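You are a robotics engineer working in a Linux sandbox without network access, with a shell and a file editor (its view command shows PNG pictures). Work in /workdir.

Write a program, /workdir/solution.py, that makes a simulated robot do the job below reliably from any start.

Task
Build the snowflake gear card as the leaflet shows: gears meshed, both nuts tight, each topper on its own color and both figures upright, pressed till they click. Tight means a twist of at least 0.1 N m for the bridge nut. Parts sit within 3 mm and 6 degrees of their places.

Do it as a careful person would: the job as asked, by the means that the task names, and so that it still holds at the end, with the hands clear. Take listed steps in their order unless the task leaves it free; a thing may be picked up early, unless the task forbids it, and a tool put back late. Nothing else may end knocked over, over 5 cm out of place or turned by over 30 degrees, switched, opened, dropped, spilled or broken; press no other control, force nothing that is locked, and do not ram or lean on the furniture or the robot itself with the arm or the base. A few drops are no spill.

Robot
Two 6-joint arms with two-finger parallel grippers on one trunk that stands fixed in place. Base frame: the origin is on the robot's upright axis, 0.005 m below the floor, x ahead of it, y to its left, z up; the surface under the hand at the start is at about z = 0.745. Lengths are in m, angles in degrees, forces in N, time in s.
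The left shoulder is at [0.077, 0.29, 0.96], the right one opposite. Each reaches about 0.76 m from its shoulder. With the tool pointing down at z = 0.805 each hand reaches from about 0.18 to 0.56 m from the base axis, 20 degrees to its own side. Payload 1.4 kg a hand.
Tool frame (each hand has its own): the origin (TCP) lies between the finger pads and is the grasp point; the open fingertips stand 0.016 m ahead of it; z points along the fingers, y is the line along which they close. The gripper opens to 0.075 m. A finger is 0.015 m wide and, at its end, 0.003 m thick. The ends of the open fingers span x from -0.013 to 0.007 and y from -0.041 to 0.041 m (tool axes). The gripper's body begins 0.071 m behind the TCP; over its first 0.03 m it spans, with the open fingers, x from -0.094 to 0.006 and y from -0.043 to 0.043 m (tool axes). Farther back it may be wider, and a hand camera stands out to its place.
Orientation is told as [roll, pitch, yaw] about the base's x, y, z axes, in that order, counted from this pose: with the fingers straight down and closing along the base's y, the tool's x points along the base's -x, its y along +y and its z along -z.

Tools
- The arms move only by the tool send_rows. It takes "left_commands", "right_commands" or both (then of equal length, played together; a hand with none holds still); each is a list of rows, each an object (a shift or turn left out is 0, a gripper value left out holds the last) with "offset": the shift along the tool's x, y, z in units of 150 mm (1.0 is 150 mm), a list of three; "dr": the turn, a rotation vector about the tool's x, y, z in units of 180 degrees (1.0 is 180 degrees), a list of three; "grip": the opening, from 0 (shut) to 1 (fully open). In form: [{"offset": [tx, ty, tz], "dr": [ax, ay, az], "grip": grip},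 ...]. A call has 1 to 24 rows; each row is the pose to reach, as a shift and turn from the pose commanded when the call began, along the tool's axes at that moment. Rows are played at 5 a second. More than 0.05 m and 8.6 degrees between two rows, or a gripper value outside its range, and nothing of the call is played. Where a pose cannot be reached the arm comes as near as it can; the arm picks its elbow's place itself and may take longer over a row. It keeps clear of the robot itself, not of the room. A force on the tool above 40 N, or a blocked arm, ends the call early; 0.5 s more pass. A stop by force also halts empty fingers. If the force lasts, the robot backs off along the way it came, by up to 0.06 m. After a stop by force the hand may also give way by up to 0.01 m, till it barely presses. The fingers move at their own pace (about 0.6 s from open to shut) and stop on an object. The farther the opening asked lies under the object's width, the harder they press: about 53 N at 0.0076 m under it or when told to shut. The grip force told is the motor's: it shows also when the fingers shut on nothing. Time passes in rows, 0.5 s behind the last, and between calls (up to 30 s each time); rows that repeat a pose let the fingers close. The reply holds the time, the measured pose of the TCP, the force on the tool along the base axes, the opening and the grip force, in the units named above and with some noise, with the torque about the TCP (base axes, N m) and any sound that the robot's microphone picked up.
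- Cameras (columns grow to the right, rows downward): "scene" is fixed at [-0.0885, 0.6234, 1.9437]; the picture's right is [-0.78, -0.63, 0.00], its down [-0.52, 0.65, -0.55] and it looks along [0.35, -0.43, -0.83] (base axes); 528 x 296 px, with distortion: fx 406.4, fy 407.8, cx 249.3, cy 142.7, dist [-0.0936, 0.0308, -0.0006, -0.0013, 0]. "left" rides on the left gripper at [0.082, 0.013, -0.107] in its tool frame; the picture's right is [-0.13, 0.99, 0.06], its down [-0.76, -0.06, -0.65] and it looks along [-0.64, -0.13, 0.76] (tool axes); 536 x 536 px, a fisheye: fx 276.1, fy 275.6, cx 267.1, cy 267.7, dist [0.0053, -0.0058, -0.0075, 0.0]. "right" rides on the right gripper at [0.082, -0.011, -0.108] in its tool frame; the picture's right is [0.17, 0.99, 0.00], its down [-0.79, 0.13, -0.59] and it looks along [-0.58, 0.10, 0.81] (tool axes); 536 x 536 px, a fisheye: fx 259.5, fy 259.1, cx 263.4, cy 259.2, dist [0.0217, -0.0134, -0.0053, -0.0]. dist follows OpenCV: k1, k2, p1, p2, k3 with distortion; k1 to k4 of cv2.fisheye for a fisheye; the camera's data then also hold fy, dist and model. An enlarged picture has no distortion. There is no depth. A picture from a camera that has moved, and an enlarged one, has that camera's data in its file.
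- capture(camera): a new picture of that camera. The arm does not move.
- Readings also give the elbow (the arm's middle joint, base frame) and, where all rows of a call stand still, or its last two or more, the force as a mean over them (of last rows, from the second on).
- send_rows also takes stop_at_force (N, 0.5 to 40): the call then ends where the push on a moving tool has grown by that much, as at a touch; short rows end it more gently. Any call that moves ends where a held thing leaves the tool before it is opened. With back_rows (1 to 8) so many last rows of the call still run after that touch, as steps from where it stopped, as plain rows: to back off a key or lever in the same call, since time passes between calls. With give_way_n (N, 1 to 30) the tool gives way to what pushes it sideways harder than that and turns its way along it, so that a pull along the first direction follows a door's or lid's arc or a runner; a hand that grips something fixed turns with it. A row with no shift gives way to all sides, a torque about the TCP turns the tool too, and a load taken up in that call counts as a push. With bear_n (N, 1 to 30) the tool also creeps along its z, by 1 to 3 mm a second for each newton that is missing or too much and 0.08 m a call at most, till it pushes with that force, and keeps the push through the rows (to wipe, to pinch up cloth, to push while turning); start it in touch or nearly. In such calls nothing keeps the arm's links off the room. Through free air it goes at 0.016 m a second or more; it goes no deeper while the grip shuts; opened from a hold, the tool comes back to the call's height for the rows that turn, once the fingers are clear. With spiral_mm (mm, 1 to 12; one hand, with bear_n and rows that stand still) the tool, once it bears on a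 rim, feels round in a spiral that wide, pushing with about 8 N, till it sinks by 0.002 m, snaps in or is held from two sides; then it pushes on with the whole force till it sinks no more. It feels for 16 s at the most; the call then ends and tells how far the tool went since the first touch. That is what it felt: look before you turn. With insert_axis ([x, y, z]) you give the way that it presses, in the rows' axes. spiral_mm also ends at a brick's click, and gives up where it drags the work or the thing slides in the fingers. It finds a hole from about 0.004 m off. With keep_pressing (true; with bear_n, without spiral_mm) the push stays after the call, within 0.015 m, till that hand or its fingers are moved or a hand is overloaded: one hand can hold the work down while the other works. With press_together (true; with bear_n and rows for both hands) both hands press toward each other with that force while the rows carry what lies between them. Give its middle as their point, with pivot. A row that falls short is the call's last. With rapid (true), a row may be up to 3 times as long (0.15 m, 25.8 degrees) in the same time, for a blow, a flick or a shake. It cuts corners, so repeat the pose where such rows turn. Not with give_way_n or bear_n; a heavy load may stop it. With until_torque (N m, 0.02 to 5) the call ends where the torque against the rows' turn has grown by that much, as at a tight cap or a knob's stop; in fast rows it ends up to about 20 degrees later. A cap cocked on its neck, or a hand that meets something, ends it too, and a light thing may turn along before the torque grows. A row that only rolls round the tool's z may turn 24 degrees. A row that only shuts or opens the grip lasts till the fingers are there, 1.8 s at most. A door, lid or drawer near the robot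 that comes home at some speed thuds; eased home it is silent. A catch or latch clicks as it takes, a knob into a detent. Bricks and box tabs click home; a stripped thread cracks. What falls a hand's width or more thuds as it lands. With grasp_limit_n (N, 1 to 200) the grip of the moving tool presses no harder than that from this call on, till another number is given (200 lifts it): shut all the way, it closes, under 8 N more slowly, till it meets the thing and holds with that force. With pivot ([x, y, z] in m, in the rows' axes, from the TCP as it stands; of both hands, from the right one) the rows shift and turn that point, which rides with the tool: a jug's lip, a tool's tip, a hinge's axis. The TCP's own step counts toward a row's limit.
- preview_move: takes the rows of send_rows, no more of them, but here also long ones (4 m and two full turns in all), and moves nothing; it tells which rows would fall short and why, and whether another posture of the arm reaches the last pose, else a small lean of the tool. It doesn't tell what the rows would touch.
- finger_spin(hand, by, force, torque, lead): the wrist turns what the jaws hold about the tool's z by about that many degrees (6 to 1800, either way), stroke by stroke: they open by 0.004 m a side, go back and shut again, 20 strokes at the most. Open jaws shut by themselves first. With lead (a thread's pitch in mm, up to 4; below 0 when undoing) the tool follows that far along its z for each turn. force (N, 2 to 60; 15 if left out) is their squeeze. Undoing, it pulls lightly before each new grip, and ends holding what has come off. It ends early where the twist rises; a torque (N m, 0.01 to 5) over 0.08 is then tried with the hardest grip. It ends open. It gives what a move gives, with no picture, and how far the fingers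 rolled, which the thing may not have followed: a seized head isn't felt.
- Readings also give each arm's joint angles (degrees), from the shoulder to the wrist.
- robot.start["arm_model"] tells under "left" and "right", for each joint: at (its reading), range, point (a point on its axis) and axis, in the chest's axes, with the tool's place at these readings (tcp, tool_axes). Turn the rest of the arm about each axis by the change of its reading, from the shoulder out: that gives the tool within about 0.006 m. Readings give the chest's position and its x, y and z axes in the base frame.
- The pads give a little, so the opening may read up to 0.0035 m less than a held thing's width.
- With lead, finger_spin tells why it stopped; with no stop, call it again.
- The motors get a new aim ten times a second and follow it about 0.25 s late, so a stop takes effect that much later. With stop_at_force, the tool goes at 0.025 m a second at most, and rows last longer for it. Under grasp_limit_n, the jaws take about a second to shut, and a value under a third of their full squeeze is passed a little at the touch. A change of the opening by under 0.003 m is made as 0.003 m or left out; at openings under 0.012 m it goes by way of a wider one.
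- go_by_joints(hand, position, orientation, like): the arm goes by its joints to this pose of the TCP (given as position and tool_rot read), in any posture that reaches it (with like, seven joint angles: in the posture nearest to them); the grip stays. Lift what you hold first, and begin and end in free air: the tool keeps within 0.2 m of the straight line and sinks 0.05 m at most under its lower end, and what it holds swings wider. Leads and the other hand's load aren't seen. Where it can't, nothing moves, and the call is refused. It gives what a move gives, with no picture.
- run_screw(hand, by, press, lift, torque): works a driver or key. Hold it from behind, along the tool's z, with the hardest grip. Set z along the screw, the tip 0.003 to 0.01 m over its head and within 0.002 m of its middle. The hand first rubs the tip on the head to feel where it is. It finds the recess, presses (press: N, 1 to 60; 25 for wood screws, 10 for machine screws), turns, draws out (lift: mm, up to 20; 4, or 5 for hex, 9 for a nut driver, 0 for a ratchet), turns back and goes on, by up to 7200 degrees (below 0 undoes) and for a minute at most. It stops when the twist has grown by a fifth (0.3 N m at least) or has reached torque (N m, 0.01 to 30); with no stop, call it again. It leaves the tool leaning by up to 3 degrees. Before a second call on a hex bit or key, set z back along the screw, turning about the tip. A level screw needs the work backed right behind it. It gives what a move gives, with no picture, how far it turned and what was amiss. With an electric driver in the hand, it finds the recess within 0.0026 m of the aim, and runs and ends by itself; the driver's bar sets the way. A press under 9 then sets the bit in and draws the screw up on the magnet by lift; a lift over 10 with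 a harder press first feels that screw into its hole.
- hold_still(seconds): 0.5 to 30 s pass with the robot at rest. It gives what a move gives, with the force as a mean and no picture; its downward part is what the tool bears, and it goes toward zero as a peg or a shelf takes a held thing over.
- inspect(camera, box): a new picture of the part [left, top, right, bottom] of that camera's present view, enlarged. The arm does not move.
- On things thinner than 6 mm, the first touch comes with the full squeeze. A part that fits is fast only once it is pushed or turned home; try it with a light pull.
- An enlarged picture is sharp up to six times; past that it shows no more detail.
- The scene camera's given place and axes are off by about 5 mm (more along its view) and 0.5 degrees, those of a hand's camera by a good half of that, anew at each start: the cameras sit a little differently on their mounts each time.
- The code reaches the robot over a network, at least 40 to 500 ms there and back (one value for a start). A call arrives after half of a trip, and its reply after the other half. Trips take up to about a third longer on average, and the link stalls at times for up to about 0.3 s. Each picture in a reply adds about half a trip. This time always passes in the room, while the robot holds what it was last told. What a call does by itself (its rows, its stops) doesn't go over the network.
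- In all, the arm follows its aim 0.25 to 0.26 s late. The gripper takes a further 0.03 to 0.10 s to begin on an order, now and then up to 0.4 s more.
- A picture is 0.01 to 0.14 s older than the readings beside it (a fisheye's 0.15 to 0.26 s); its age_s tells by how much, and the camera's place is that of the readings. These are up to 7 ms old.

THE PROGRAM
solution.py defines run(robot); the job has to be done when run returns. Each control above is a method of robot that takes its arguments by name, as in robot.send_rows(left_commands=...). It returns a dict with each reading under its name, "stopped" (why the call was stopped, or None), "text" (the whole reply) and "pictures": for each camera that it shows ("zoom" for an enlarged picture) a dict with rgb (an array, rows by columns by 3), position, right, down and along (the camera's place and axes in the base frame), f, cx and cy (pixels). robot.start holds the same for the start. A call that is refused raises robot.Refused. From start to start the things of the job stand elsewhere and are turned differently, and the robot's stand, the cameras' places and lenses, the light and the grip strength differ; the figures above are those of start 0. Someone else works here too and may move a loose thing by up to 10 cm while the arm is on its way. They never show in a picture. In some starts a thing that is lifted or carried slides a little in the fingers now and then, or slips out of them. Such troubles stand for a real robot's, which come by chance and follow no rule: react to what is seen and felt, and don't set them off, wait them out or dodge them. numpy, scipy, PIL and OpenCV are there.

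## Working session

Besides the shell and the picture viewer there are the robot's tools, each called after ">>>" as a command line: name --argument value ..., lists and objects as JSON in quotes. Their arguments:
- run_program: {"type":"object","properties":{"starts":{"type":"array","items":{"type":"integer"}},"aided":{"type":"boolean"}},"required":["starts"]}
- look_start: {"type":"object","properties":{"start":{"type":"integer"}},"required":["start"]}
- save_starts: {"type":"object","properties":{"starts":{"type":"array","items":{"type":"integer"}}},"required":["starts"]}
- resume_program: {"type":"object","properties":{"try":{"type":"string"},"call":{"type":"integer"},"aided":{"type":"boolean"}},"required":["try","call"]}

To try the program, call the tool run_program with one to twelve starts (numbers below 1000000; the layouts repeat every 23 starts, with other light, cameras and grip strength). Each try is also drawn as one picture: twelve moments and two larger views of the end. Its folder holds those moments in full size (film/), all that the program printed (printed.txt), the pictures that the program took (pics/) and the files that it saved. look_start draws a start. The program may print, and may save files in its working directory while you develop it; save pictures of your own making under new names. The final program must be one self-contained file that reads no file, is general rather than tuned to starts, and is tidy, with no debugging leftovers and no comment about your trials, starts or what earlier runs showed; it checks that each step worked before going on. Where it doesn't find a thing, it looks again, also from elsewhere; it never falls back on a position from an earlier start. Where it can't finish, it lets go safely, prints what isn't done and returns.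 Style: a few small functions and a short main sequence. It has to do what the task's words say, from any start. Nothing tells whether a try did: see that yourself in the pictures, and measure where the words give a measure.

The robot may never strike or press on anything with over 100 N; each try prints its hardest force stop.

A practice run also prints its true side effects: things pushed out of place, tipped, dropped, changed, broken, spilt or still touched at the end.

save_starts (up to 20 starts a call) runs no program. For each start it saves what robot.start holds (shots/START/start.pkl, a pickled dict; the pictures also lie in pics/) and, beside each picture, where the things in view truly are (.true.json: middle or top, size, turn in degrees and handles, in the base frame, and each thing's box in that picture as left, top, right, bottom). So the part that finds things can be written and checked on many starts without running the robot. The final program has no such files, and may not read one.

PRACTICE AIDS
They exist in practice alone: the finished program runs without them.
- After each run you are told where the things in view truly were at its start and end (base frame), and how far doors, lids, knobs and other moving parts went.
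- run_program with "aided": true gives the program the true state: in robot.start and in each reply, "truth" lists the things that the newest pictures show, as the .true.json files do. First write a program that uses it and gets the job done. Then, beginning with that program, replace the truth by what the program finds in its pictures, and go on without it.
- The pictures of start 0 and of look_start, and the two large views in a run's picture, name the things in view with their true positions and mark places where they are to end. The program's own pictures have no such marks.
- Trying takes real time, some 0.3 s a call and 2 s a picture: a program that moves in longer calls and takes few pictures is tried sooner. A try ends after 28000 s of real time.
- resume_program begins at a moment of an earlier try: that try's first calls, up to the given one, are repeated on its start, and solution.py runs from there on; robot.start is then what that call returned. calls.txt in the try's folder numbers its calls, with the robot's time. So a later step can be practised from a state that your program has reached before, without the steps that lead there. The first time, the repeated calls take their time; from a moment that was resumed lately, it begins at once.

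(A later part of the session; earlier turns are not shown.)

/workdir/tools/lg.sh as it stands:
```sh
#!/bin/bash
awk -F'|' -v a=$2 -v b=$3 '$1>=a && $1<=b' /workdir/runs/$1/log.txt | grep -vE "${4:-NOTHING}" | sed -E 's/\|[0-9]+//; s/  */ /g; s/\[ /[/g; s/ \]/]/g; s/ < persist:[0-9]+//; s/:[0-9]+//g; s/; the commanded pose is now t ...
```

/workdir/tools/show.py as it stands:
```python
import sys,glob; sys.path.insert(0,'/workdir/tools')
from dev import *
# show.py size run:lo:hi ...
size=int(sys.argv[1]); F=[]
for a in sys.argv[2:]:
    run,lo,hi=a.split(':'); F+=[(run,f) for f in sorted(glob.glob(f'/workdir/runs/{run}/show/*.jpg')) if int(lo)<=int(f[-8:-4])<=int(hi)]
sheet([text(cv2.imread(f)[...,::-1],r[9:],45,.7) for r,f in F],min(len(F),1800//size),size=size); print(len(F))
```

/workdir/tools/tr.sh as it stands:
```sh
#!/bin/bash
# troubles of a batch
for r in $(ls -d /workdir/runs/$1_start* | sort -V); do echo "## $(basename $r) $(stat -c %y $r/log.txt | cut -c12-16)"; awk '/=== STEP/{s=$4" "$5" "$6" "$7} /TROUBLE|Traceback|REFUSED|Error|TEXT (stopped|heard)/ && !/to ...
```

>>> run_program --starts '[3,4,10,11,23,24,25,28,29,30,31,32]' --aided true

```text
start 3: the program ran to its end; ended at 2048 s after 1083 calls; force stops 0; side effects: none; picture: runs/033_start3/film.png
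truly, at the start (base frame, m): red gear middle [0.441, 0.217, 0.759], turned 9.0 degrees; green gear middle [0.496, 0.302, 0.759], turned -83.0 degrees; yellow gear middle [0.324, 0.017, 0.757], turned -87.0 degrees; blue gear middle [0.591, 0.303, 0.759], turned 26.0 degrees; pink gear middle [0.624, 0.189, 0.759], turned -70.0 degrees; teal gear middle [0.406, 0.319, 0.759], turned -58.0 degrees; steel spacer middle [0.337, 0.309, 0.752], turned -34.0 degrees; steel spacer middle [0.428, -0.272, 0.752], turned -27.0 degrees; white bridge strip middle [0.389, -0.011, 0.757], turned 98.0 degrees; red snowflake topper middle [0.451, -0.039, 0.758], turned -167.0 degrees; green snowflake topper middle [0.681, -0.095, 0.752], turned -160.0 degrees; yellow snowflake topper middle [0.579, -0.219, 0.752], turned 108.0 degrees; blue snowflake topper middle [0.368, -0.246, 0.752], turned -149.0 degrees; pink snowflake topper middle [0.607, -0.297, 0.752], turned 57.0 degrees; teal snowflake topper middle [0.724, -0.289, 0.746], turned -173.0 degrees; bridge nut middle [0.473, -0.319, 0.752], turned -171.0 degrees
truly, at the end (base frame, m): red gear middle [0.578, 0.098, 0.765], turned 14.0 degrees; green gear middle [0.565, 0.062, 0.765], turned -106.0 degrees; yellow gear middle [0.584, 0.028, 0.765], turned -37.0 degrees; blue gear middle [0.571, -0.011, 0.765], turned -8.0 degrees; pink gear middle [0.592, -0.049, 0.765], turned -81.0 degrees; teal gear middle [0.579, -0.085, 0.765], turned -109.0 degrees; white bridge strip middle [0.578, 0.005, 0.767], turned -84.0 degrees; red snowflake topper middle [0.449, -0.049, 0.753], turned 99.0 degrees; green snowflake topper middle [0.565, 0.062, 0.779], turned -155.0 degrees; yellow snowflake topper middle [0.584, 0.028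, 0.779], turned 135.0 degrees; blue snowflake topper middle [0.571, -0.011, 0.779], turned -150.0 degrees; pink snowflake topper middle [0.592, -0.049, 0.779], turned 91.0 degrees; teal snowflake topper middle [0.579, -0.085, 0.779], turned -160.0 degrees; bridge nut middle [0.565, 0.138, 0.775], turned -92.0 degrees; bridge nut middle [0.591, -0.127, 0.775], turned 70.0 degrees; gingerbread figure middle [0.533, -0.201, 0.751], turned -149.0 degrees
Stopped: the topper is nowhere to be seen. Not done: red topper, gingerbread man, mug.

start 4: the program ran to its end; ended at 1653 s after 910 calls; force stops 0; side effects: none; picture: runs/033_start4/film.png
truly, at the start (base frame, m): red gear middle [0.311, 0.322, 0.759], turned 178.0 degrees; green gear middle [0.368, 0.354, 0.757], turned -163.0 degrees; yellow gear middle [0.486, 0.318, 0.759], turned 68.0 degrees; blue gear middle [0.566, 0.219, 0.759], turned 60.0 degrees; pink gear middle [0.724, 0.319, 0.753], turned 169.0 degrees; teal gear middle [0.438, 0.342, 0.758], turned 175.0 degrees; steel spacer middle [0.446, 0.247, 0.753], turned -89.0 degrees; steel spacer middle [0.371, -0.367, 0.747], turned -122.0 degrees; white bridge strip middle [0.343, -0.003, 0.759], turned 71.0 degrees; red snowflake topper middle [0.451, -0.274, 0.758], turned 42.0 degrees; green snowflake topper middle [0.378, -0.28, 0.753], turned 11.0 degrees; yellow snowflake topper middle [0.684, -0.226, 0.747], turned 178.0 degrees; blue snowflake topper middle [0.587, -0.304, 0.753], turned -74.0 degrees; pink snowflake topper middle [0.595, -0.222, 0.753], turned 89.0 degrees; teal snowflake topper middle [0.536, -0.314, 0.753], turned -139.0 degrees; bridge nut middle [0.471, -0.186, 0.753], turned -29.0 degrees
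truly, at the end (base frame, m): red gear middle [0.539, 0.086, 0.765], turned -157.0 degrees; green gear middle [0.521, 0.053, 0.765], turned 119.0 degrees; yellow gear middle [0.537, 0.017, 0.765], turned 44.0 degrees; blue gear middle [0.519, -0.019, 0.765], turned 25.0 degrees; pink gear middle [0.534, -0.058, 0.765], turned 132.0 degrees; teal gear middle [0.516, -0.091, 0.765], turned 99.0 degrees; steel spacer middle [0.533, 0.126, 0.759], turned -82.0 degrees; white bridge strip middle [0.528, -0.004, 0.767], turned -92.0 degrees; red snowflake topper middle [0.539, 0.086, 0.785], turned 83.0 degrees; green snowflake topper middle [0.521, 0.053, 0.779], turned 68.0 degrees; yellow snowflake topper middle [0.537, 0.017, 0.779], turned -147.0 degrees; blue snowflake topper middle [0.519, -0.019, 0.779], turned -57.0 degrees; pink snowflake topper middle [0.534, -0.058, 0.779], turned 98.0 degrees; teal snowflake topper middle [0.516, -0.091, 0.779], turned -112.0 degrees; bridge nut middle [0.532, 0.127, 0.775], turned 0.0 degrees; bridge nut middle [0.523, -0.134, 0.775], turned -17.0 degrees
The card is built.

start 10: the program ran to its end; ended at 1707 s after 983 calls; force stops 0; side effects: none; picture: runs/033_start10/film.png
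truly, at the start (base frame, m): red gear middle [0.477, 0.322, 0.756], turned -9.0 degrees; green gear middle [0.595, 0.276, 0.756], turned 168.0 degrees; yellow gear middle [0.37, 0.044, 0.756], turned -7.0 degrees; blue gear middle [0.459, 0.165, 0.756], turned 69.0 degrees; pink gear middle [0.732, 0.261, 0.751], turned 18.0 degrees; teal gear middle [0.555, 0.165, 0.756], turned 22.0 degrees; steel spacer middle [0.467, 0.228, 0.75], turned 88.0 degrees; steel spacer middle [0.478, -0.219, 0.75], turned -168.0 degrees; white bridge strip middle [0.32, -0.055, 0.748], turned 88.0 degrees; red snowflake topper middle [0.426, -0.37, 0.755], turned -171.0 degrees; green snowflake topper middle [0.641, -0.151, 0.75], turned -8.0 degrees; yellow snowflake topper middle [0.656, 0.063, 0.75], turned 131.0 degrees; blue snowflake topper middle [0.59, -0.34, 0.75], turned 1.0 degrees; pink snowflake topper middle [0.34, -0.147, 0.748], turned 34.0 degrees; teal snowflake topper middle [0.635, -0.228, 0.75], turned -114.0 degrees; bridge nut middle [0.406, -0.162, 0.75], turned 46.0 degrees
truly, at the end (base frame, m): red gear middle [0.566, 0.065, 0.762], turned -55.0 degrees; green gear middle [0.552, 0.033, 0.762], turned 145.0 degrees; yellow gear middle [0.568, 0.0, 0.762], turned 17.0 degrees; blue gear middle [0.554, -0.036, 0.762], turned 51.0 degrees; pink gear middle [0.571, -0.071, 0.762], turned -5.0 degrees; teal gear middle [0.556, -0.104, 0.762], turned 7.0 degrees; steel spacer middle [0.557, 0.103, 0.756], turned 88.0 degrees; steel spacer middle [0.564, -0.144, 0.756], turned -170.0 degrees; white bridge strip middle [0.561, -0.02, 0.764], turned -88.0 degrees; red snowflake topper middle [0.566, 0.066, 0.78], turned -128.0 degrees; green snowflake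 topper middle [0.552, 0.033, 0.775], turned 27.0 degrees; yellow snowflake topper middle [0.568, 0.0, 0.775], turned 122.0 degrees; blue snowflake topper middle [0.554, -0.036, 0.775], turned -3.0 degrees; pink snowflake topper middle [0.571, -0.071, 0.775], turned -73.0 degrees; teal snowflake topper middle [0.556, -0.104, 0.775], turned -98.0 degrees; bridge nut middle [0.565, -0.144, 0.772], turned 110.0 degrees
The card is built.

start 11: the program ran to its end; ended at 1117 s after 423 calls; force stops 0; side effects: none; picture: runs/033_start11/film.png
truly, at the start (base frame, m): red gear middle [0.444, 0.279, 0.767], turned -111.0 degrees; green gear middle [0.581, 0.319, 0.767], turned 105.0 degrees; yellow gear middle [0.321, 0.36, 0.767], turned 142.0 degrees; blue gear middle [0.452, 0.342, 0.767], turned 165.0 degrees; pink gear middle [0.519, 0.219, 0.767], turned 37.0 degrees; teal gear middle [0.364, 0.26, 0.767], turned -111.0 degrees; steel spacer middle [0.23, 0.223, 0.761], turned -177.0 degrees; steel spacer middle [0.185, -0.221, 0.761], turned -146.0 degrees; white bridge strip middle [0.219, -0.039, 0.767], turned 81.0 degrees; red snowflake topper middle [0.315, -0.03, 0.766], turned -19.0 degrees; green snowflake topper middle [0.348, -0.221, 0.761], turned -4.0 degrees; yellow snowflake topper middle [0.507, -0.201, 0.761], turned 120.0 degrees; blue snowflake topper middle [0.506, -0.248, 0.761], turned 56.0 degrees; pink snowflake topper middle [0.441, -0.275, 0.761], turned 16.0 degrees; teal snowflake topper middle [0.503, -0.082, 0.761], turned -19.0 degrees; bridge nut middle [0.457, -0.332, 0.755], turned 37.0 degrees
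truly, at the end (base frame, m): red gear middle [0.457, 0.122, 0.773], turned -130.0 degrees; green gear middle [0.438, 0.093, 0.773], turned 72.0 degrees; yellow gear middle [0.45, 0.058, 0.773], turned 9.0 degrees; blue gear middle [0.43, 0.026, 0.773], turned 123.0 degrees; pink gear middle [0.442, -0.012, 0.773], turned -13.0 degrees; teal gear middle [0.422, -0.041, 0.773], turned -146.0 degrees; steel spacer middle [0.454, 0.16, 0.767], turned -107.0 degrees; steel spacer middle [0.425, -0.082, 0.767], turned 132.0 degrees; white bridge strip middle [0.219, -0.039, 0.767], turned 81.0 degrees; red snowflake topper middle [0.315, -0.03, 0.766], turned -19.0 degrees; green snowflake topper middle [0.348, -0.221, 0.761], turned -4.0 degrees; yellow snowflake topper middle [0.507, -0.201, 0.761], turned 120.0 degrees; blue snowflake topper middle [0.506, -0.248, 0.761], turned 56.0 degrees; pink snowflake topper middle [0.441, -0.275, 0.761], turned 16.0 degrees; teal snowflake topper middle [0.503, -0.082, 0.761], turned -19.0 degrees; bridge nut middle [0.457, -0.332, 0.755], turned 37.0 degrees
Stopped: out of reach. Not done: bridge strip, left nut, tightening the left nut, right nut, tightening the right nut, teal topper, pink topper, blue topper, yellow topper, green topper, red topper, gingerbread man, mug.

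start 23: the program ran to its end; ended at 1846 s after 863 calls; force stops 0; side effects: none; picture: runs/033_start23/film.png
truly, at the start (base frame, m): red gear middle [0.393, 0.148, 0.764], turned 86.0 degrees; green gear middle [0.304, 0.402, 0.764], turned 102.0 degrees; yellow gear middle [0.456, 0.251, 0.764], turned 113.0 degrees; blue gear middle [0.593, 0.381, 0.764], turned 57.0 degrees; pink gear middle [0.535, 0.237, 0.764], turned 17.0 degrees; teal gear middle [0.435, 0.361, 0.764], turned -36.0 degrees; steel spacer middle [0.416, 0.417, 0.751], turned -76.0 degrees; steel spacer middle [0.462, -0.218, 0.757], turned -163.0 degrees; white bridge strip middle [0.342, -0.079, 0.761], turned -84.0 degrees; red snowflake topper middle [0.424, -0.196, 0.763], turned -26.0 degrees; green snowflake topper middle [0.6, 0.055, 0.757], turned -173.0 degrees; yellow snowflake topper middle [0.362, 0.095, 0.757], turned -108.0 degrees; blue snowflake topper middle [0.535, -0.215, 0.757], turned 169.0 degrees; pink snowflake topper middle [0.588, -0.033, 0.757], turned 84.0 degrees; teal snowflake topper middle [0.601, -0.239, 0.757], turned -85.0 degrees; bridge nut middle [0.416, -0.253, 0.757], turned -5.0 degrees
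truly, at the end (base frame, m): red gear middle [0.525, 0.144, 0.77], turned 105.0 degrees; green gear middle [0.508, 0.11, 0.77], turned 14.0 degrees; yellow gear middle [0.524, 0.073, 0.77], turned 74.0 degrees; blue gear middle [0.506, 0.035, 0.77], turned 8.0 degrees; pink gear middle [0.521, -0.004, 0.77], turned -8.0 degrees; teal gear middle [0.503, -0.039, 0.77], turned -68.0 degrees; steel spacer middle [0.518, 0.185, 0.763], turned -167.0 degrees; steel spacer middle [0.511, -0.083, 0.763], turned -138.0 degrees; white bridge strip middle [0.514, 0.051, 0.772], turned -92.0 degrees; red snowflake topper middle [0.525, 0.144, 0.79], turned -37.0 degrees; green snowflake topper middle [0.508, 0.11, 0.784], turned -177.0 degrees; yellow snowflake topper middle [0.524, 0.073, 0.784], turned -87.0 degrees; blue snowflake topper middle [0.506, 0.035, 0.784], turned -167.0 degrees; pink snowflake topper middle [0.521, -0.004, 0.784], turned 93.0 degrees; teal snowflake topper middle [0.503, -0.039, 0.784], turned -77.0 degrees; bridge nut middle [0.518, 0.185, 0.78], turned -28.0 degrees
The card is built.

start 24: the program ran to its end; ended at 1518 s after 883 calls; force stops 0; side effects: none; picture: runs/033_start24/film.png
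truly, at the start (base frame, m): red gear middle [0.262, 0.05, 0.755], turned 82.0 degrees; green gear middle [0.579, 0.308, 0.755], turned -68.0 degrees; yellow gear middle [0.309, 0.191, 0.755], turned 65.0 degrees; blue gear middle [0.514, 0.27, 0.755], turned 107.0 degrees; pink gear middle [0.58, 0.259, 0.755], turned -64.0 degrees; teal gear middle [0.434, 0.311, 0.755], turned 51.0 degrees; steel spacer middle [0.349, 0.264, 0.749], turned -113.0 degrees; steel spacer middle [0.351, -0.206, 0.749], turned -90.0 degrees; white bridge strip middle [0.259, -0.193, 0.745], turned 92.0 degrees; red snowflake topper middle [0.486, -0.199, 0.754], turned 57.0 degrees; green snowflake topper middle [0.57, -0.128, 0.748], turned -74.0 degrees; yellow snowflake topper middle [0.572, -0.279, 0.748], turned -95.0 degrees; blue snowflake topper middle [0.524, -0.281, 0.748], turned 17.0 degrees; pink snowflake topper middle [0.463, -0.308, 0.748], turned -158.0 degrees; teal snowflake topper middle [0.586, -0.214, 0.748], turned 51.0 degrees; bridge nut middle [0.323, 0.023, 0.749], turned 77.0 degrees
truly, at the end (base frame, m): green gear middle [0.481, 0.034, 0.76], turned -130.0 degrees; blue gear middle [0.481, -0.033, 0.76], turned 71.0 degrees; pink gear middle [0.497, -0.068, 0.76], turned -89.0 degrees; teal gear middle [0.482, -0.1, 0.76], turned -18.0 degrees; white bridge strip middle [0.489, -0.018, 0.762], turned -89.0 degrees; red snowflake topper middle [0.496, 0.066, 0.778], turned 86.0 degrees; green snowflake topper middle [0.481, 0.034, 0.773], turned -15.0 degrees; yellow snowflake topper middle [0.496, 0.001, 0.773], turned -50.0 degrees; blue snowflake topper middle [0.481, -0.033, 0.773], turned 56.0 degrees; pink snowflake topper middle [0.497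, -0.068, 0.773], turned -129.0 degrees; teal snowflake topper middle [0.482, -0.1, 0.773], turned 51.0 degrees; bridge nut middle [0.488, 0.103, 0.77], turned -5.0 degrees; bridge nut middle [0.49, -0.139, 0.77], turned 98.0 degrees; gingerbread figure middle [0.425, 0.062, 0.754], turned -89.0 degrees; cocoa mug figure middle [0.427, -0.099, 0.754], turned -90.0 degrees
The card is built.

start 25: the program ran to its end; ended at 1845 s after 956 calls; force stops 0; side effects: none; picture: runs/033_start25/film.png
truly, at the start (base frame, m): red gear middle [0.451, 0.15, 0.765], turned 33.0 degrees; green gear middle [0.508, 0.347, 0.763], turned -106.0 degrees; yellow gear middle [0.417, 0.29, 0.765], turned 10.0 degrees; blue gear middle [0.516, 0.213, 0.765], turned 125.0 degrees; pink gear middle [0.601, 0.3, 0.765], turned 154.0 degrees; teal gear middle [0.315, 0.268, 0.765], turned -15.0 degrees; steel spacer middle [0.367, 0.053, 0.759], turned -89.0 degrees; steel spacer middle [0.534, -0.296, 0.759], turned -133.0 degrees; white bridge strip middle [0.4, -0.203, 0.762], turned -89.0 degrees; red snowflake topper middle [0.556, -0.185, 0.764], turned 156.0 degrees; green snowflake topper middle [0.635, 0.021, 0.759], turned -118.0 degrees; yellow snowflake topper middle [0.647, -0.249, 0.759], turned -79.0 degrees; blue snowflake topper middle [0.699, -0.308, 0.753], turned 167.0 degrees; pink snowflake topper middle [0.371, -0.366, 0.759], turned 170.0 degrees; teal snowflake topper middle [0.637, -0.297, 0.759], turned -137.0 degrees; bridge nut middle [0.561, -0.336, 0.759], turned -58.0 degrees
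truly, at the end (base frame, m): red gear middle [0.563, 0.057, 0.77], turned 44.0 degrees; green gear middle [0.551, 0.025, 0.77], turned -171.0 degrees; yellow gear middle [0.567, -0.006, 0.77], turned -71.0 degrees; blue gear middle [0.555, -0.039, 0.77], turned 93.0 degrees; pink gear middle [0.571, -0.073, 0.77], turned 108.0 degrees; teal gear middle [0.558, -0.105, 0.77], turned -63.0 degrees; steel spacer middle [0.554, 0.093, 0.765], turned -37.0 degrees; white bridge strip middle [0.561, -0.024, 0.772], turned -86.0 degrees; red snowflake topper middle [0.563, 0.057, 0.788], turned -177.0 degrees; green snowflake topper middle [0.551, 0.025, 0.783], turned -122.0 degrees; yellow snowflake topper middle [0.567, -0.006, 0.783], turned -62.0 degrees; blue snowflake topper middle [0.555, -0.039, 0.783], turned -172.0 degrees; pink snowflake topper middle [0.571, -0.073, 0.783], turned -117.0 degrees; teal snowflake topper middle [0.558, -0.104, 0.783], turned -116.0 degrees; bridge nut middle [0.554, 0.092, 0.779], turned 82.0 degrees; bridge nut middle [0.568, -0.142, 0.779], turned 82.0 degrees
The card is built.

start 28: the program ran to its end; ended at 1642 s after 811 calls; force stops 0; side effects: none; picture: runs/033_start28/film.png
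truly, at the start (base frame, m): red gear middle [0.467, 0.253, 0.752], turned 40.0 degrees; green gear middle [0.332, 0.338, 0.752], turned 102.0 degrees; yellow gear middle [0.569, 0.356, 0.75], turned 130.0 degrees; blue gear middle [0.531, 0.197, 0.752], turned -82.0 degrees; pink gear middle [0.596, 0.04, 0.752], turned 80.0 degrees; teal gear middle [0.333, 0.215, 0.752], turned -17.0 degrees; steel spacer middle [0.383, 0.049, 0.745], turned 95.0 degrees; steel spacer middle [0.303, -0.137, 0.745], turned 153.0 degrees; white bridge strip middle [0.334, -0.109, 0.75], turned -88.0 degrees; red snowflake topper middle [0.35, -0.327, 0.751], turned -7.0 degrees; green snowflake topper middle [0.544, -0.187, 0.745], turned 69.0 degrees; yellow snowflake topper middle [0.642, -0.349, 0.74], turned -139.0 degrees; blue snowflake topper middle [0.548, -0.228, 0.745], turned 36.0 degrees; pink snowflake topper middle [0.406, -0.357, 0.745], turned -100.0 degrees; teal snowflake topper middle [0.711, -0.287, 0.74], turned 146.0 degrees; bridge nut middle [0.293, -0.202, 0.745], turned 67.0 degrees
truly, at the end (base frame, m): red gear middle [0.517, 0.075, 0.757], turned 41.0 degrees; green gear middle [0.502, 0.043, 0.757], turned 16.0 degrees; yellow gear middle [0.517, 0.009, 0.757], turned 75.0 degrees; blue gear middle [0.501, -0.026, 0.757], turned -111.0 degrees; pink gear middle [0.517, -0.062, 0.757], turned 49.0 degrees; teal gear middle [0.502, -0.094, 0.757], turned -43.0 degrees; steel spacer middle [0.51, 0.113, 0.751], turned 129.0 degrees; white bridge strip middle [0.509, -0.011, 0.759], turned -90.0 degrees; red snowflake topper middle [0.517, 0.075, 0.775], turned 70.0 degrees; green snowflake topper middle [0.502, 0.043, 0.77], turned 115.0 degrees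; yellow snowflake topper middle [0.517, 0.009, 0.77], turned -100.0 degrees; blue snowflake topper middle [0.501, -0.026, 0.77], turned 55.0 degrees; pink snowflake topper middle [0.517, -0.062, 0.77], turned -55.0 degrees; teal snowflake topper middle [0.501, -0.094, 0.77], turned 175.0 degrees; bridge nut middle [0.509, -0.134, 0.767], turned -156.0 degrees; bridge nut middle [0.509, 0.113, 0.767], turned -54.0 degrees
The card is built.

start 29: the program ran to its end; ended at 1654 s after 978 calls; force stops 0; side effects: none; picture: runs/033_start29/film.png
truly, at the start (base frame, m): red gear middle [0.349, -0.061, 0.764], turned 148.0 degrees; green gear middle [0.325, 0.248, 0.764], turned -174.0 degrees; yellow gear middle [0.394, 0.265, 0.764], turned 58.0 degrees; blue gear middle [0.587, 0.323, 0.764], turned -179.0 degrees; pink gear middle [0.629, 0.209, 0.764], turned 42.0 degrees; teal gear middle [0.495, 0.336, 0.764], turned 149.0 degrees; steel spacer middle [0.332, 0.316, 0.757], turned -89.0 degrees; steel spacer middle [0.54, -0.342, 0.755], turned 99.0 degrees; white bridge strip middle [0.398, 0.009, 0.763], turned -79.0 degrees; red snowflake topper middle [0.338, -0.119, 0.757], turned 25.0 degrees; green snowflake topper middle [0.635, 0.109, 0.757], turned 144.0 degrees; yellow snowflake topper middle [0.61, -0.192, 0.757], turned 81.0 degrees; blue snowflake topper middle [0.369, -0.269, 0.757], turned 155.0 degrees; pink snowflake topper middle [0.641, -0.228, 0.757], turned -150.0 degrees; teal snowflake topper middle [0.65, -0.128, 0.757], turned -160.0 degrees; bridge nut middle [0.344, -0.197, 0.753], turned -166.0 degrees
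truly, at the end (base frame, m): red gear middle [0.568, 0.113, 0.77], turned 176.0 degrees; green gear middle [0.554, 0.075, 0.77], turned -149.0 degrees; blue gear middle [0.561, 0.0, 0.77], turned 155.0 degrees; pink gear middle [0.581, -0.039, 0.77], turned 27.0 degrees; teal gear middle [0.567, -0.076, 0.77], turned 106.0 degrees; white bridge strip middle [0.567, 0.018, 0.772], turned -85.0 degrees; red snowflake topper middle [0.568, 0.113, 0.79], turned 95.0 degrees; green snowflake topper middle [0.554, 0.076, 0.785], turned 140.0 degrees; yellow snowflake topper middle [0.574, 0.04, 0.785], turned 110.0 degrees; blue snowflake topper middle [0.561, 0.0, 0.785], turned 165.0 degrees; pink snowflake topper middle [0.581, -0.039, 0.785], turned -120.0 degrees; teal snowflake topper middle [0.567, -0.076, 0.785], turned -155.0 degrees; bridge nut middle [0.555, 0.154, 0.781], turned -37.0 degrees; bridge nut middle [0.579, -0.119, 0.781], turned -140.0 degrees; gingerbread figure middle [0.488, 0.102, 0.763], turned -85.0 degrees; cocoa mug figure middle [0.505, -0.08, 0.763], turned -85.0 degrees
The card is built.

start 30: the program ran to its end; ended at 1773 s after 1019 calls; force stops 0; side effects: none; picture: runs/033_start30/film.png
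truly, at the start (base frame, m): red gear middle [0.616, 0.434, 0.761], turned 149.0 degrees; green gear middle [0.436, 0.25, 0.763], turned 4.0 degrees; yellow gear middle [0.311, 0.091, 0.763], turned -174.0 degrees; blue gear middle [0.703, 0.369, 0.758], turned 138.0 degrees; pink gear middle [0.514, 0.278, 0.763], turned -72.0 degrees; teal gear middle [0.484, 0.383, 0.763], turned 116.0 degrees; steel spacer middle [0.287, 0.417, 0.751], turned -123.0 degrees; steel spacer middle [0.302, -0.166, 0.757], turned -147.0 degrees; white bridge strip middle [0.402, -0.228, 0.761], turned -3.0 degrees; red snowflake topper middle [0.384, 0.047, 0.762], turned -33.0 degrees; green snowflake topper middle [0.592, -0.085, 0.757], turned 31.0 degrees; yellow snowflake topper middle [0.343, -0.114, 0.757], turned 76.0 degrees; blue snowflake topper middle [0.528, -0.276, 0.757], turned 141.0 degrees; pink snowflake topper middle [0.58, -0.173, 0.757], turned 62.0 degrees; teal snowflake topper middle [0.605, 0.033, 0.757], turned 137.0 degrees; bridge nut middle [0.396, 0.097, 0.757], turned 139.0 degrees
truly, at the end (base frame, m): green gear middle [0.513, 0.118, 0.769], turned -9.0 degrees; blue gear middle [0.508, 0.046, 0.769], turned 86.0 degrees; pink gear middle [0.521, 0.007, 0.769], turned -95.0 degrees; teal gear middle [0.503, -0.025, 0.769], turned 74.0 degrees; steel spacer middle [0.508, -0.068, 0.763], turned -177.0 degrees; white bridge strip middle [0.516, 0.061, 0.771], turned -94.0 degrees; red snowflake topper middle [0.532, 0.15, 0.788], turned 21.0 degrees; green snowflake topper middle [0.513, 0.118, 0.783], turned 36.0 degrees; yellow snowflake topper middle [0.527, 0.082, 0.783], turned 121.0 degrees; blue snowflake topper middle [0.508, 0.046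, 0.783], turned 161.0 degrees; pink snowflake topper middle [0.521, 0.007, 0.783], turned 76.0 degrees; teal snowflake topper middle [0.503, -0.025, 0.783], turned 126.0 degrees; bridge nut middle [0.526, 0.19, 0.779], turned 77.0 degrees; bridge nut middle [0.508, -0.067, 0.779], turned -28.0 degrees; gingerbread figure middle [0.456, 0.152, 0.762], turned -94.0 degrees; cocoa mug figure middle [0.444, -0.02, 0.762], turned -99.0 degrees
The card is built.

start 31: the program ran to its end; ended at 1569 s after 819 calls; force stops 0; side effects: none; picture: runs/033_start31/film.png
truly, at the start (base frame, m): red gear middle [0.226, 0.255, 0.752], turned -58.0 degrees; green gear middle [0.353, 0.274, 0.752], turned 83.0 degrees; yellow gear middle [0.455, 0.394, 0.752], turned -125.0 degrees; blue gear middle [0.507, 0.325, 0.752], turned -72.0 degrees; pink gear middle [0.484, 0.251, 0.752], turned 30.0 degrees; teal gear middle [0.214, 0.142, 0.752], turned -83.0 degrees; steel spacer middle [0.41, 0.331, 0.746], turned 52.0 degrees; steel spacer middle [0.309, -0.014, 0.746], turned -92.0 degrees; white bridge strip middle [0.267, 0.063, 0.752], turned 89.0 degrees; red snowflake topper middle [0.317, 0.055, 0.751], turned 26.0 degrees; green snowflake topper middle [0.584, -0.211, 0.74], turned -121.0 degrees; yellow snowflake topper middle [0.512, -0.156, 0.746], turned -113.0 degrees; blue snowflake topper middle [0.504, -0.197, 0.746], turned 78.0 degrees; pink snowflake topper middle [0.332, -0.231, 0.746], turned -159.0 degrees; teal snowflake topper middle [0.491, -0.265, 0.746], turned -65.0 degrees; bridge nut middle [0.337, -0.174, 0.746], turned -126.0 degrees
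truly, at the end (base frame, m): red gear middle [0.443, 0.151, 0.759], turned -91.0 degrees; green gear middle [0.426, 0.117, 0.759], turned 121.0 degrees; yellow gear middle [0.442, 0.081, 0.759], turned -166.0 degrees; blue gear middle [0.425, 0.044, 0.759], turned -91.0 degrees; pink gear middle [0.441, 0.005, 0.759], turned -7.0 degrees; teal gear middle [0.424, -0.029, 0.759], turned 77.0 degrees; steel spacer middle [0.435, 0.192, 0.752], turned 68.0 degrees; steel spacer middle [0.432, -0.072, 0.752], turned -68.0 degrees; white bridge strip middle [0.433, 0.06, 0.76], turned -91.0 degrees; red snowflake topper middle [0.443, 0.151, 0.778], turned 64.0 degrees; green snowflake topper middle [0.426, 0.117, 0.772], turned -61.0 degrees; yellow snowflake topper middle [0.442, 0.081, 0.772], turned -86.0 degrees; blue snowflake topper middle [0.425, 0.044, 0.772], turned 94.0 degrees; pink snowflake topper middle [0.441, 0.005, 0.772], turned -151.0 degrees; teal snowflake topper middle [0.424, -0.029, 0.772], turned -16.0 degrees; bridge nut middle [0.435, 0.192, 0.769], turned 54.0 degrees
The card is built.

start 32: the program ran to its end; ended at 1349 s after 807 calls; force stops 0; side effects: none; picture: runs/033_start32/film.png
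truly, at the start (base frame, m): red gear middle [0.423, 0.323, 0.754], turned -112.0 degrees; green gear middle [0.483, 0.257, 0.754], turned 46.0 degrees; yellow gear middle [0.484, 0.187, 0.754], turned -104.0 degrees; blue gear middle [0.6, 0.323, 0.754], turned 82.0 degrees; pink gear middle [0.566, 0.181, 0.754], turned -104.0 degrees; teal gear middle [0.471, 0.36, 0.754], turned 4.0 degrees; steel spacer middle [0.39, 0.099, 0.748], turned -83.0 degrees; steel spacer middle [0.445, -0.214, 0.748], turned 114.0 degrees; white bridge strip middle [0.318, 0.179, 0.751], turned 98.0 degrees; red snowflake topper middle [0.348, -0.299, 0.753], turned -12.0 degrees; green snowflake topper middle [0.566, -0.186, 0.748], turned -72.0 degrees; yellow snowflake topper middle [0.492, -0.28, 0.748], turned 157.0 degrees; blue snowflake topper middle [0.578, -0.133, 0.748], turned 167.0 degrees; pink snowflake topper middle [0.434, -0.314, 0.748], turned -142.0 degrees; teal snowflake topper middle [0.572, -0.288, 0.748], turned 56.0 degrees; bridge nut middle [0.349, -0.109, 0.748], turned 83.0 degrees
truly, at the end (base frame, m): red gear middle [0.518, 0.092, 0.759], turned -128.0 degrees; green gear middle [0.5, 0.063, 0.759], turned 31.0 degrees; yellow gear middle [0.512, 0.029, 0.759], turned -141.0 degrees; blue gear middle [0.494, -0.002, 0.759], turned 44.0 degrees; pink gear middle [0.505, -0.039, 0.759], turned -150.0 degrees; teal gear middle [0.488, -0.068, 0.759], turned -24.0 degrees; steel spacer middle [0.514, 0.129, 0.753], turned -52.0 degrees; white bridge strip middle [0.503, 0.011, 0.761], turned -96.0 degrees; red snowflake topper middle [0.518, 0.092, 0.777], turned -21.0 degrees; green snowflake topper middle [0.5, 0.063, 0.771], turned -6.0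 degrees; yellow snowflake topper middle [0.512, 0.029, 0.771], turned -171.0 degrees; blue snowflake topper middle [0.494, -0.002, 0.771], turned -176.0 degrees; pink snowflake topper middle [0.505, -0.038, 0.771], turned -106.0 degrees; teal snowflake topper middle [0.488, -0.067, 0.771], turned 79.0 degrees; bridge nut middle [0.514, 0.129, 0.768], turned 90.0 degrees; bridge nut middle [0.491, -0.106, 0.768], turned -63.0 degrees
The card is built.
```

```bash
cd /workdir; rm -rf runs/033_*/pics; W=190 N=7 tools/tr.sh 033 | sed 's/ < fit_part//; s/ < fit_gear//'
```

```text
## 033_start3 21:47
[9 left nut] 348|752 TROUBLE 0 sight < take < relay < clear_the_way the part is not where it was
[9 left nut] 385|852 TEXT stopped in row 8 (left hand): the held thing left the tool
[9 left nut] 387|854 TROUBLE 1 play < follow < swing < swing < travel < carry < fetch stopped in row 8 (left hand): the held thing left the tool
[9 left nut] 401|879 TROUBLE 2 sight < examine < clear_the_way the part is not where it was
[9 left nut] 420|919 TROUBLE 3 sight < examine < set_aside < clear_the_way the part is not where it was
## 033_start4 21:40
[4 pink gear] 220|443 TROUBLE 0 look < lift < fetch the part is not in the hand as it should be
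## 033_start10 21:48
[8 bridge strip] 294|537 TROUBLE 0 sight < examine < clear_the_way the part is not where it was
[15 blue topper] 752|1272 TROUBLE 0 sight < take < fetch the part is not where it was
## 033_start11 20:47
[8 bridge strip] 288|605 TROUBLE 0 play < follow < swing < swing < travel < take < relay < clear_the_way out of reach
[8 bridge strip] 304|673 TROUBLE 1 play < follow < swing < swing < travel < take < relay < clear_the_way out of reach
[8 bridge strip] 322|742 TROUBLE 2 play < follow < glide < take < relay < clear_the_way out of reach
[8 bridge strip] 340|812 TROUBLE 3 play < follow < glide < take < relay < clear_the_way out of reach
[8 bridge strip] 356|879 TROUBLE 4 play < follow < swing < swing < travel < take < relay < clear_the_way out of reach
[8 bridge strip] 374|948 TROUBLE 5 play < follow < glide < take < relay < clear_the_way out of reach
[8 bridge strip] 392|1017 TROUBLE 6 play < follow < glide < take < relay < clear_the_way out of reach
## 033_start23 21:44
[11 right nut] 495|1096 TEXT stopped in row 9 (right hand): the held thing left the tool
[11 right nut] 497|1098 TROUBLE 0 play < follow < swing < swing < travel < carry < fetch stopped in row 9 (right hand): the held thing left the tool
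[11 right nut] 510|1131 TROUBLE 1 sight < examine < clear_the_way the part is not where it was
## 033_start24 21:41
[19 gingerbread man] 781|1328 TROUBLE 0 look < slide_on the part is not in the hand as it should be
## 033_start25 21:50
[2 yellow gear] 156|339 TEXT stopped in row 3 (left hand): the held thing left the tool
[2 yellow gear] 158|341 TROUBLE 0 play < follow < lower < take < fetch stopped in row 3 (left hand): the held thing left the tool
[8 bridge strip] 311|646 TROUBLE 0 carry < fetch the part's place is out of reach
[8 bridge strip] 344|724 TROUBLE 1 play < follow < glide < slide_on out of reach
[9 left nut] 393|838 TROUBLE 0 take < fetch the fingers missed the part
[9 left nut] 406|869 TROUBLE 1 sight < examine < clear_the_way the part is not where it was
## 033_start28 21:39
## 033_start29 21:50
## 033_start30 21:57
## 033_start31 21:38
## 033_start32 21:34
```

```bash
cd /workdir && W=130 tools/lg.sh 033_start3 343 450 "card |lower|at \[" | head -70; python tools/show.py 300 033_start3:343:440
```

```text
344 track 0.82 3 [-1.13 -1.33 2.83] [-9.28 8.64 -0.01] tilt 0.9
344 WAY nut 21.9 6.8
344 PICK nut None 0.5 right lean 10 roll 0 [471.67 -319.62 748.52]
346 track 0.16 3 [-1.98 -0.41 0.16] [0.59 0.53 -0.] tilt 1.0
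348 TROUBLE 0 sight < take < relay < clear_the_way < fit_part the part is not where it was
359 track 0.92 3 [-2.28 0.71 2.67] [-0.66 1.25 -0.] tilt 0.7
359 WAY nut 15.4 6.8
359 PICK nut None 0.6 right lean 10 roll 0 [538.55 -267.99 747.93]
361 track 0.73 5 [-0.84 0.84 0.35] [0.54 1.08 -0.14] tilt 0.8
364 gripped 23.8 of 25.1 [0.37 0.9 0.15]
366 track 0.70 5 [-0.02 1.08 0.08] [1.09 -1.17 0.09] tilt 1.0
366 seen [209.7 95.03 27.53] [0.9 0.59 83.72]
366 carry 0.3
368 track 0.72 5 [-0.32 0.64 0.33] [0.26 1. -0.1] tilt 1.3
368 seen [0.37 -1.16 23.32] [-0.03 1.34 -0.04]
371 track 0.78 3 [0.71 0.37 0.33] [0.43 -0.04 0.] tilt 0.4
374 track 0.82 3 [0.23 -0.43 0.34] [-0.09 -0.06 0.] tilt 0.3
374 WAY nut 2.3 inf
374 PICK nut None 2.3 left lean 20 roll 0 [422.81 -66.57 750.96]
378 track 0.81 3 [-0.26 -4.71 -0.55] [-0.77 -0.29 0.] tilt 0.6
382 gripped 23.6 of 25.1 [1.01 -0.42 0.04]
384 track 0.84 3 [1.02 -1. -0.86] [-0.18 -0.07 0.] tilt 0.5
384 seen [199.04 -156.06 5.67] [-0.58 -0.1 60.79]
384 carry 0.7
385 TEXT stopped in row 8 (left hand): the held thing left the tool
387 TROUBLE 1 play < follow < swing < swing < travel < carry < fetch < fit_part stopped in row 8 (left hand): the held thing left 
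399 track 0.18 3 [-0.44 0.2 -0.08] [1.93 1.47 0.] tilt 3.0
401 TROUBLE 2 sight < examine < clear_the_way < fit_part the part is not where it was
415 track 0.76 5 [-1.04 1.62 3.33] [-0.51 -1.58 1.15] tilt 10.1
418 track 0.26 5 [-1.99 -9.91 0.1] [0.39 -3.83 -3.65] tilt 4.6
420 TROUBLE 3 sight < examine < set_aside < clear_the_way < fit_part the part is not where it was
433 track 0.76 3 [-1.5 -1.86 3.2] [-1.28 -1.95 -0.] tilt 10.7
433 WAY nut 2.2 inf
433 PICK nut None 2.2 left lean 20 roll 0 [465.39 -20.34 752.3]
438 track 0.66 5 [-0.84 -3.09 0.38] [-1.46 1.19 -0.] tilt 9.6
441 gripped 23.4 of 25.1 [-0.07 0.89 -1.46]
443 track 0.83 3 [1.23 2.95 -1.44] [0.86 -0.46 -0.] tilt 9.7
443 seen [152.67 -109.67 7.73] [6.84 -7.74 84.17]
443 carry 0.8
446 track 0.88 3 [-0.26 0.15 0.23] [0.2 0.07 -0.] tilt 1.0
446 seen [1.83 1.93 38.4] [0.72 -0.18 0.42]
449 track 0.87 3 [0.25 -0.11 -0.19] [0.06 -0.08 -0.] tilt 0.2
449 seen [-0.1 -0.28 18.38] [-0.23 0. 0.03]
15
```

View /tmp/m.png

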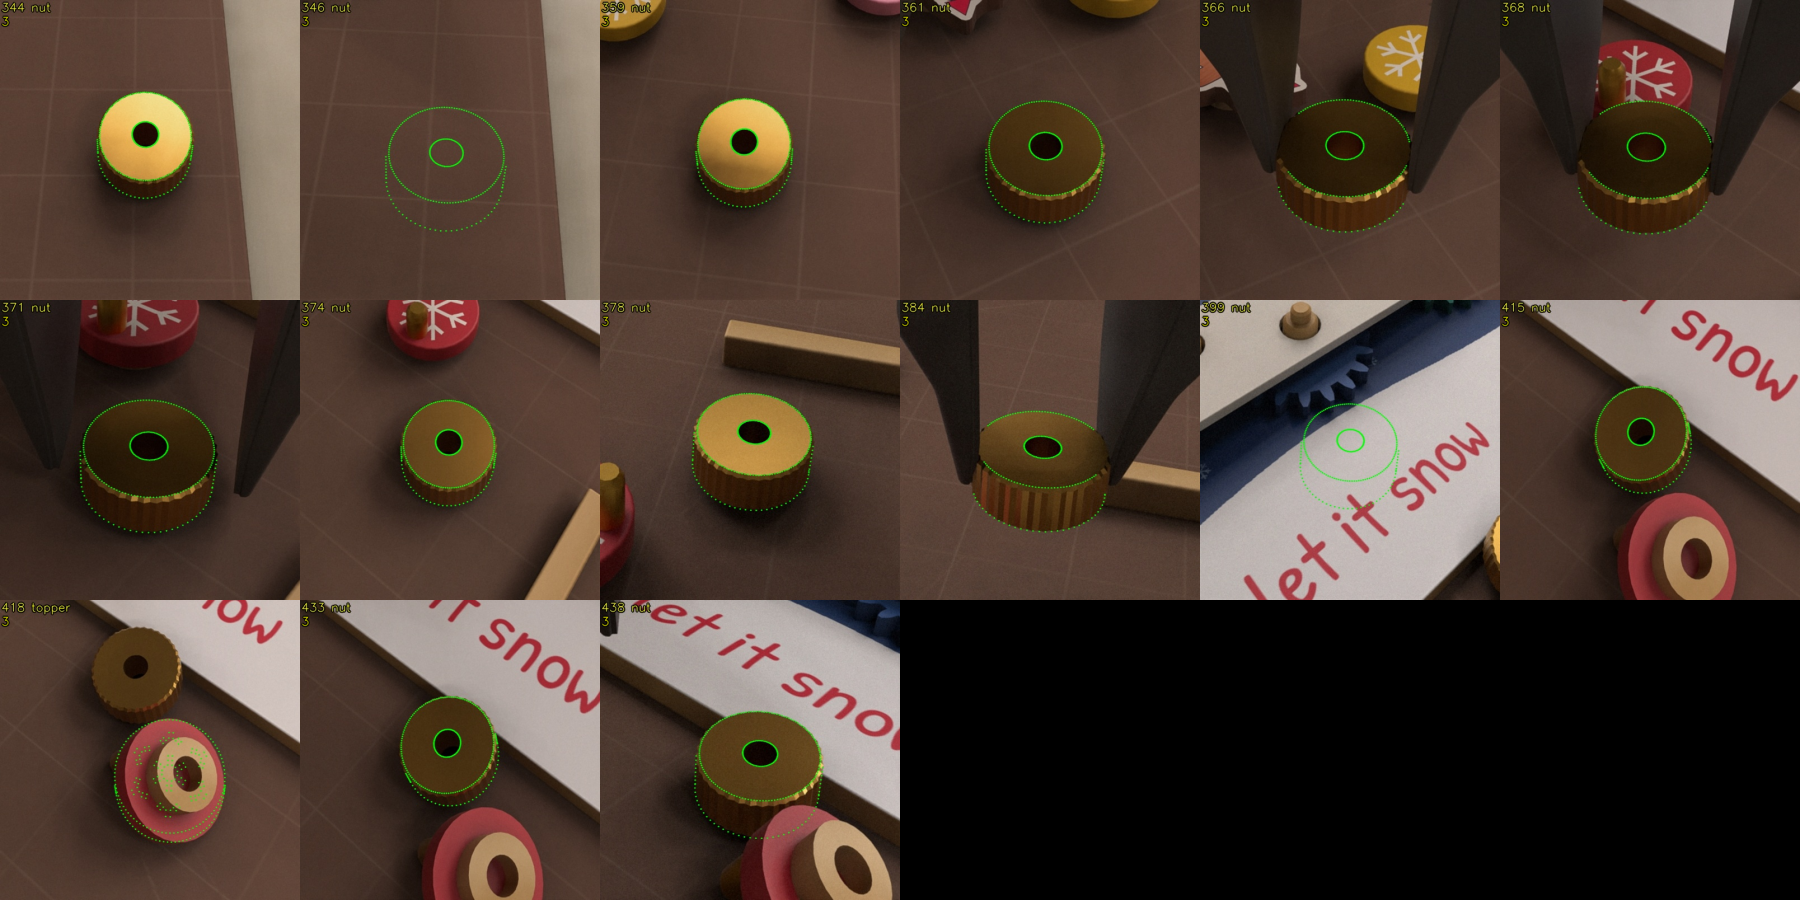

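```bash
cd /workdir && W=230 tools/lg.sh 033_start11 280 340 "card |lower|at \[|TROUBLE" | head -24; echo; W=200 tools/lg.sh 033_start25 150 160 "card "; echo;  W=220 tools/lg.sh 033_start25 302 424 "card |TROUBLE" | head -80
```

```text
280 track 0.77 5 [0.26 -0.01 0.22] [0.44 -0.71 66.31] tilt 0.1
281 FREE True [0.21 -0.01 0.13] [-0. 0.21 0.27]
282 === STEP 8 bridge strip cpu 70
285 track 0.90 5 [-0.54 0.31 0.17] [-0.18 -0.36 -0.07] tilt 0.6
285 WAY strip inf 28.2
285 PICK strip None 15.8 right lean 0 roll 0 [221.11 -36.69 766.08]
286 TEXT right hand out of reach, approached as far as the arm can: row 11 (row 11: the arm would meet the robot's body; short by 0.004 m and 0.0 degrees)
301 track 0.92 5 [0.05 0.23 0.29] [0.04 -0.08 0.03] tilt 0.5
301 WAY strip inf 28.2
301 PICK strip None 15.7 right lean 0 roll 0 [221.15 -36.46 766.36]
302 TEXT right hand out of reach, approached as far as the arm can: row 10 (row 10: the arm would meet the robot's body; short by 0.003 m and 1.0 degrees)
317 track 0.90 5 [-0.02 0.13 0.72] [0.1 -0.12 -0.01] tilt 0.4
317 WAY strip inf 28.1
317 PICK strip None 15.7 right lean -5 roll 0 [221.14 -36.33 767.08]
319 track 0.95 3 [-0.42 0.21 0.74] [0.5 0.03 -0.06] tilt 0.1
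320 TEXT right hand out of reach, approached as far as the arm can: row 1 (row 1: the arm would meet the robot's body; short by 0.009 m and 1.0 degrees)
335 track 0.88 5 [-0.05 -0.55 -1.45] [-0.55 0.09 -0.02] tilt 0.5
335 WAY strip inf 28.5
335 PICK strip None 16.1 right lean 0 roll 0 [220.67 -36.67 766.38]
337 track 0.95 3 [0.09 0.7 1.07] [0.59 -0.17 -0.01] tilt 0.2
338 TEXT right hand out of reach, approached as far as the arm can: row 1 (row 1: the arm would meet the robot's body; short by 0.007 m and 1.0 degrees)

151 track 0.94 3 [1.51 -0.4 -1.52] [-0.33 -0. -0.01] tilt 0.1
151 WAY yellow gear 4.4 inf
151 PICK yellow gear None 4.4 left lean 35 roll 0 [420.62 292.82 756.85]
153 track 0.98 3 [0.94 -0.35 -0.44] [0.01 -0.12 0.17] tilt 0.2
155 lower 25 [-0.88 0.68 -1.9] bias [0. 0. 0.]
156 TEXT stopped in row 3 (left hand): the held thing left the tool
158 TROUBLE 0 play < follow < lower < take < fetch < fit_part < fit_gear stopped in row 3 (left hand): the held thing left the tool

302 track 0.94 3 [0.15 -0.67 0.75] [-0.01 -0.13 0.16] tilt 2.9
302 WAY strip 19.2 inf
302 PICK strip None 19.2 right lean -20 roll 0 [398.34 -200.79 765.62]
305 track 0.95 3 [0.15 -1.28 -0.2] [0.51 -0.55 -0.19] tilt 2.4
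307 lower 16 [-2.93 0.21 0.6] bias [0. 0. 0.]
308 lower 16 [0.08 -0.1 0.62] bias [1.76 -0.13 -0.36]
309 gripped 38.1 of 38.9 [0.05 0.01 0.58]
311 track 0.89 5 [0.7 0.79 0.02] [2.65 -0.06 0.04] tilt 3.8
311 seen [172.98 -174.6 20.06] [3.49 2.26 -2.52]
311 carry inf
312 carry 7.0
315 track 0.88 5 [0.1 -0.5 0.23] [-4.02 0. 0.03] tilt 3.9
315 seen [0.32 0.21 25.03] [-3.92 -0.1 -0.25]
316 lower 25 [0.48 2.53 5.96] bias [-0. -0. -2.]
318 track 0.96 3 [-0.26 -0.77 -4.82] [-0.04 0.52 -0.15] tilt 0.4
330 track 0.96 3 [0.93 0.53 -0.57] [-0.39 -0.33 -0.01] tilt 0.5
330 WAY strip 21.1 inf
330 PICK strip None 21.1 right lean -15 roll 0 [394.02 -294.78 758.59]
332 track 1.00 3 [-1.51 0.02 1.17] [0.5 0.39 0.09] tilt 0.4
334 lower 16 [-0.98 0.41 2.68] bias [0. 0. 0.]
335 lower 16 [-1.02 -0.04 2.36] bias [0.59 -0.25 -1.61]
336 lower 16 [1.22 0.4 1.88] bias [1.2 -0.22 -3.03]
337 lower 16 [1.75 -0. 2.02] bias [0.47 -0.46 -4.15]
338 gripped 37.7 of 38.9 [1.23 -0.02 2.09]
340 track 0.94 3 [0.22 -0.28 -0.5] [0.24 -0.07 -0.18] tilt 0.4
340 seen [265.65 -186.35 13.82] [-0.2 0.4 104.83]
340 carry 6.6
344 track 0.80 3 [0.12 -0.03 -0.01] [0.77 -0.09 -0.01] tilt 1.2
344 seen [7.06 -0.75 33.7] [0.31 -0.46 -0.43]
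345 carry 0.8
348 track 0.94 3 [0.11 -0.44 0.04] [-0.78 0.08 0.06] tilt 0.5
348 seen [-2.34 -0.53 21.84] [-0.46 -0.01 0.36]
349 lower 25 [0.35 0.59 1.5] bias [-0. -0. -2.]
351 track 0.99 3 [-0.63 0. -0.13] [0.56 0.67 -0.02] tilt 0.7
363 track 0.96 3 [0.96 0.09 -0.63] [-0.72 -0.33 -0.06] tilt 0.2
363 WAY strip 21.4 inf
363 PICK strip None 21.4 right lean -15 roll 0 [421.96 -264.67 758.6]
365 track 0.99 3 [-0.07 0.71 0.99] [0.38 0.34 0.16] tilt 0.5
367 lower 16 [-0.56 0.52 2.56] bias [0. 0. 0.]
368 lower 16 [-1.96 -0.48 2.54] bias [0.33 -0.31 -1.54]
369 lower 16 [1.34 0.46 2.2] bias [1.51 -0.03 -3.06]
370 lower 16 [0.94 0.19 2.03] bias [0.71 -0.31 -4.38]
371 gripped 37.7 of 38.9 [1.15 0.05 1.93]
373 track 0.91 3 [0.89 0.02 -0.53] [-0.2 -0.05 -0.25] tilt 0.5
373 seen [235.84 -152.3 13.63] [0.19 -0.6 119.57]
373 carry 3.7
377 track 0.77 3 [0.13 -0.07 -0.09] [-0.18 -0.08 0.05] tilt 0.8
377 seen [7.19 2.6 33.23] [-0.02 -0.36 -0.64]
380 track 0.82 3 [-0.02 0.02 0.19] [0.1 0.12 -0.01] tilt 0.9
380 seen [1.52 0.36 20.96] [0.19 -0.09 0.21]
381 at [1.16 -0.17 3.17] -0.06
382 at [-0.67 1.3 0.19] -0.09
382 ON after 0 rubbed
384 track 0.84 3 [0.13 -0.03 0.02] [-0.28 -0.35 -0.08] tilt 0.6
385 FREE True [0.81 0.03 -0.28] [-0.02 0.05 0.15]
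386 === STEP 9 left nut cpu 79
388 track 0.93 3 [1.99 1.29 3.42] [-0.66 0.62 0.] tilt 0.8
388 WAY nut 6.4 inf
388 PICK nut None 6.4 right lean 40 roll 0 [560.58 -335.51 759.06]
390 track 0.82 5 [-4.96 -1.59 -1.59] [0.32 0.73 0.01] tilt 0.3
392 lower 17 [-0.26 0.74 0.05] bias [0. 0. 0.]
393 gripped 0.0 of 22.3 [-0.87 0.65 -1.04]
404 track 0.10 3 [0.26 1.35 1.29] [-0.06 -0.4 0.] tilt 0.4
417 track 0.88 3 [1.44 4.35 2.01] [0.06 0.89 -0.] tilt 0.6
417 WAY nut 6.1 inf
417 PICK nut None 6.1 right lean 40 roll 0 [621.96 -336.72 757.81]
419 track 0.81 5 [-5.87 -3.81 -1.42] [-0.23 0.63 -0.04] tilt 0.5
421 lower 17 [-0.25 0.45 1.72] bias [0. 0. 0.]
422 lower 17 [-1.47 0.74 -1.88] bias [0.15 -0.27 -1.03]
423 lower 17 [0.81 0.1 0.1] bias [1.03 -0.72 0.09]
424 gripped 20.4 of 22.3 [0.81 0.18 0.16]
```

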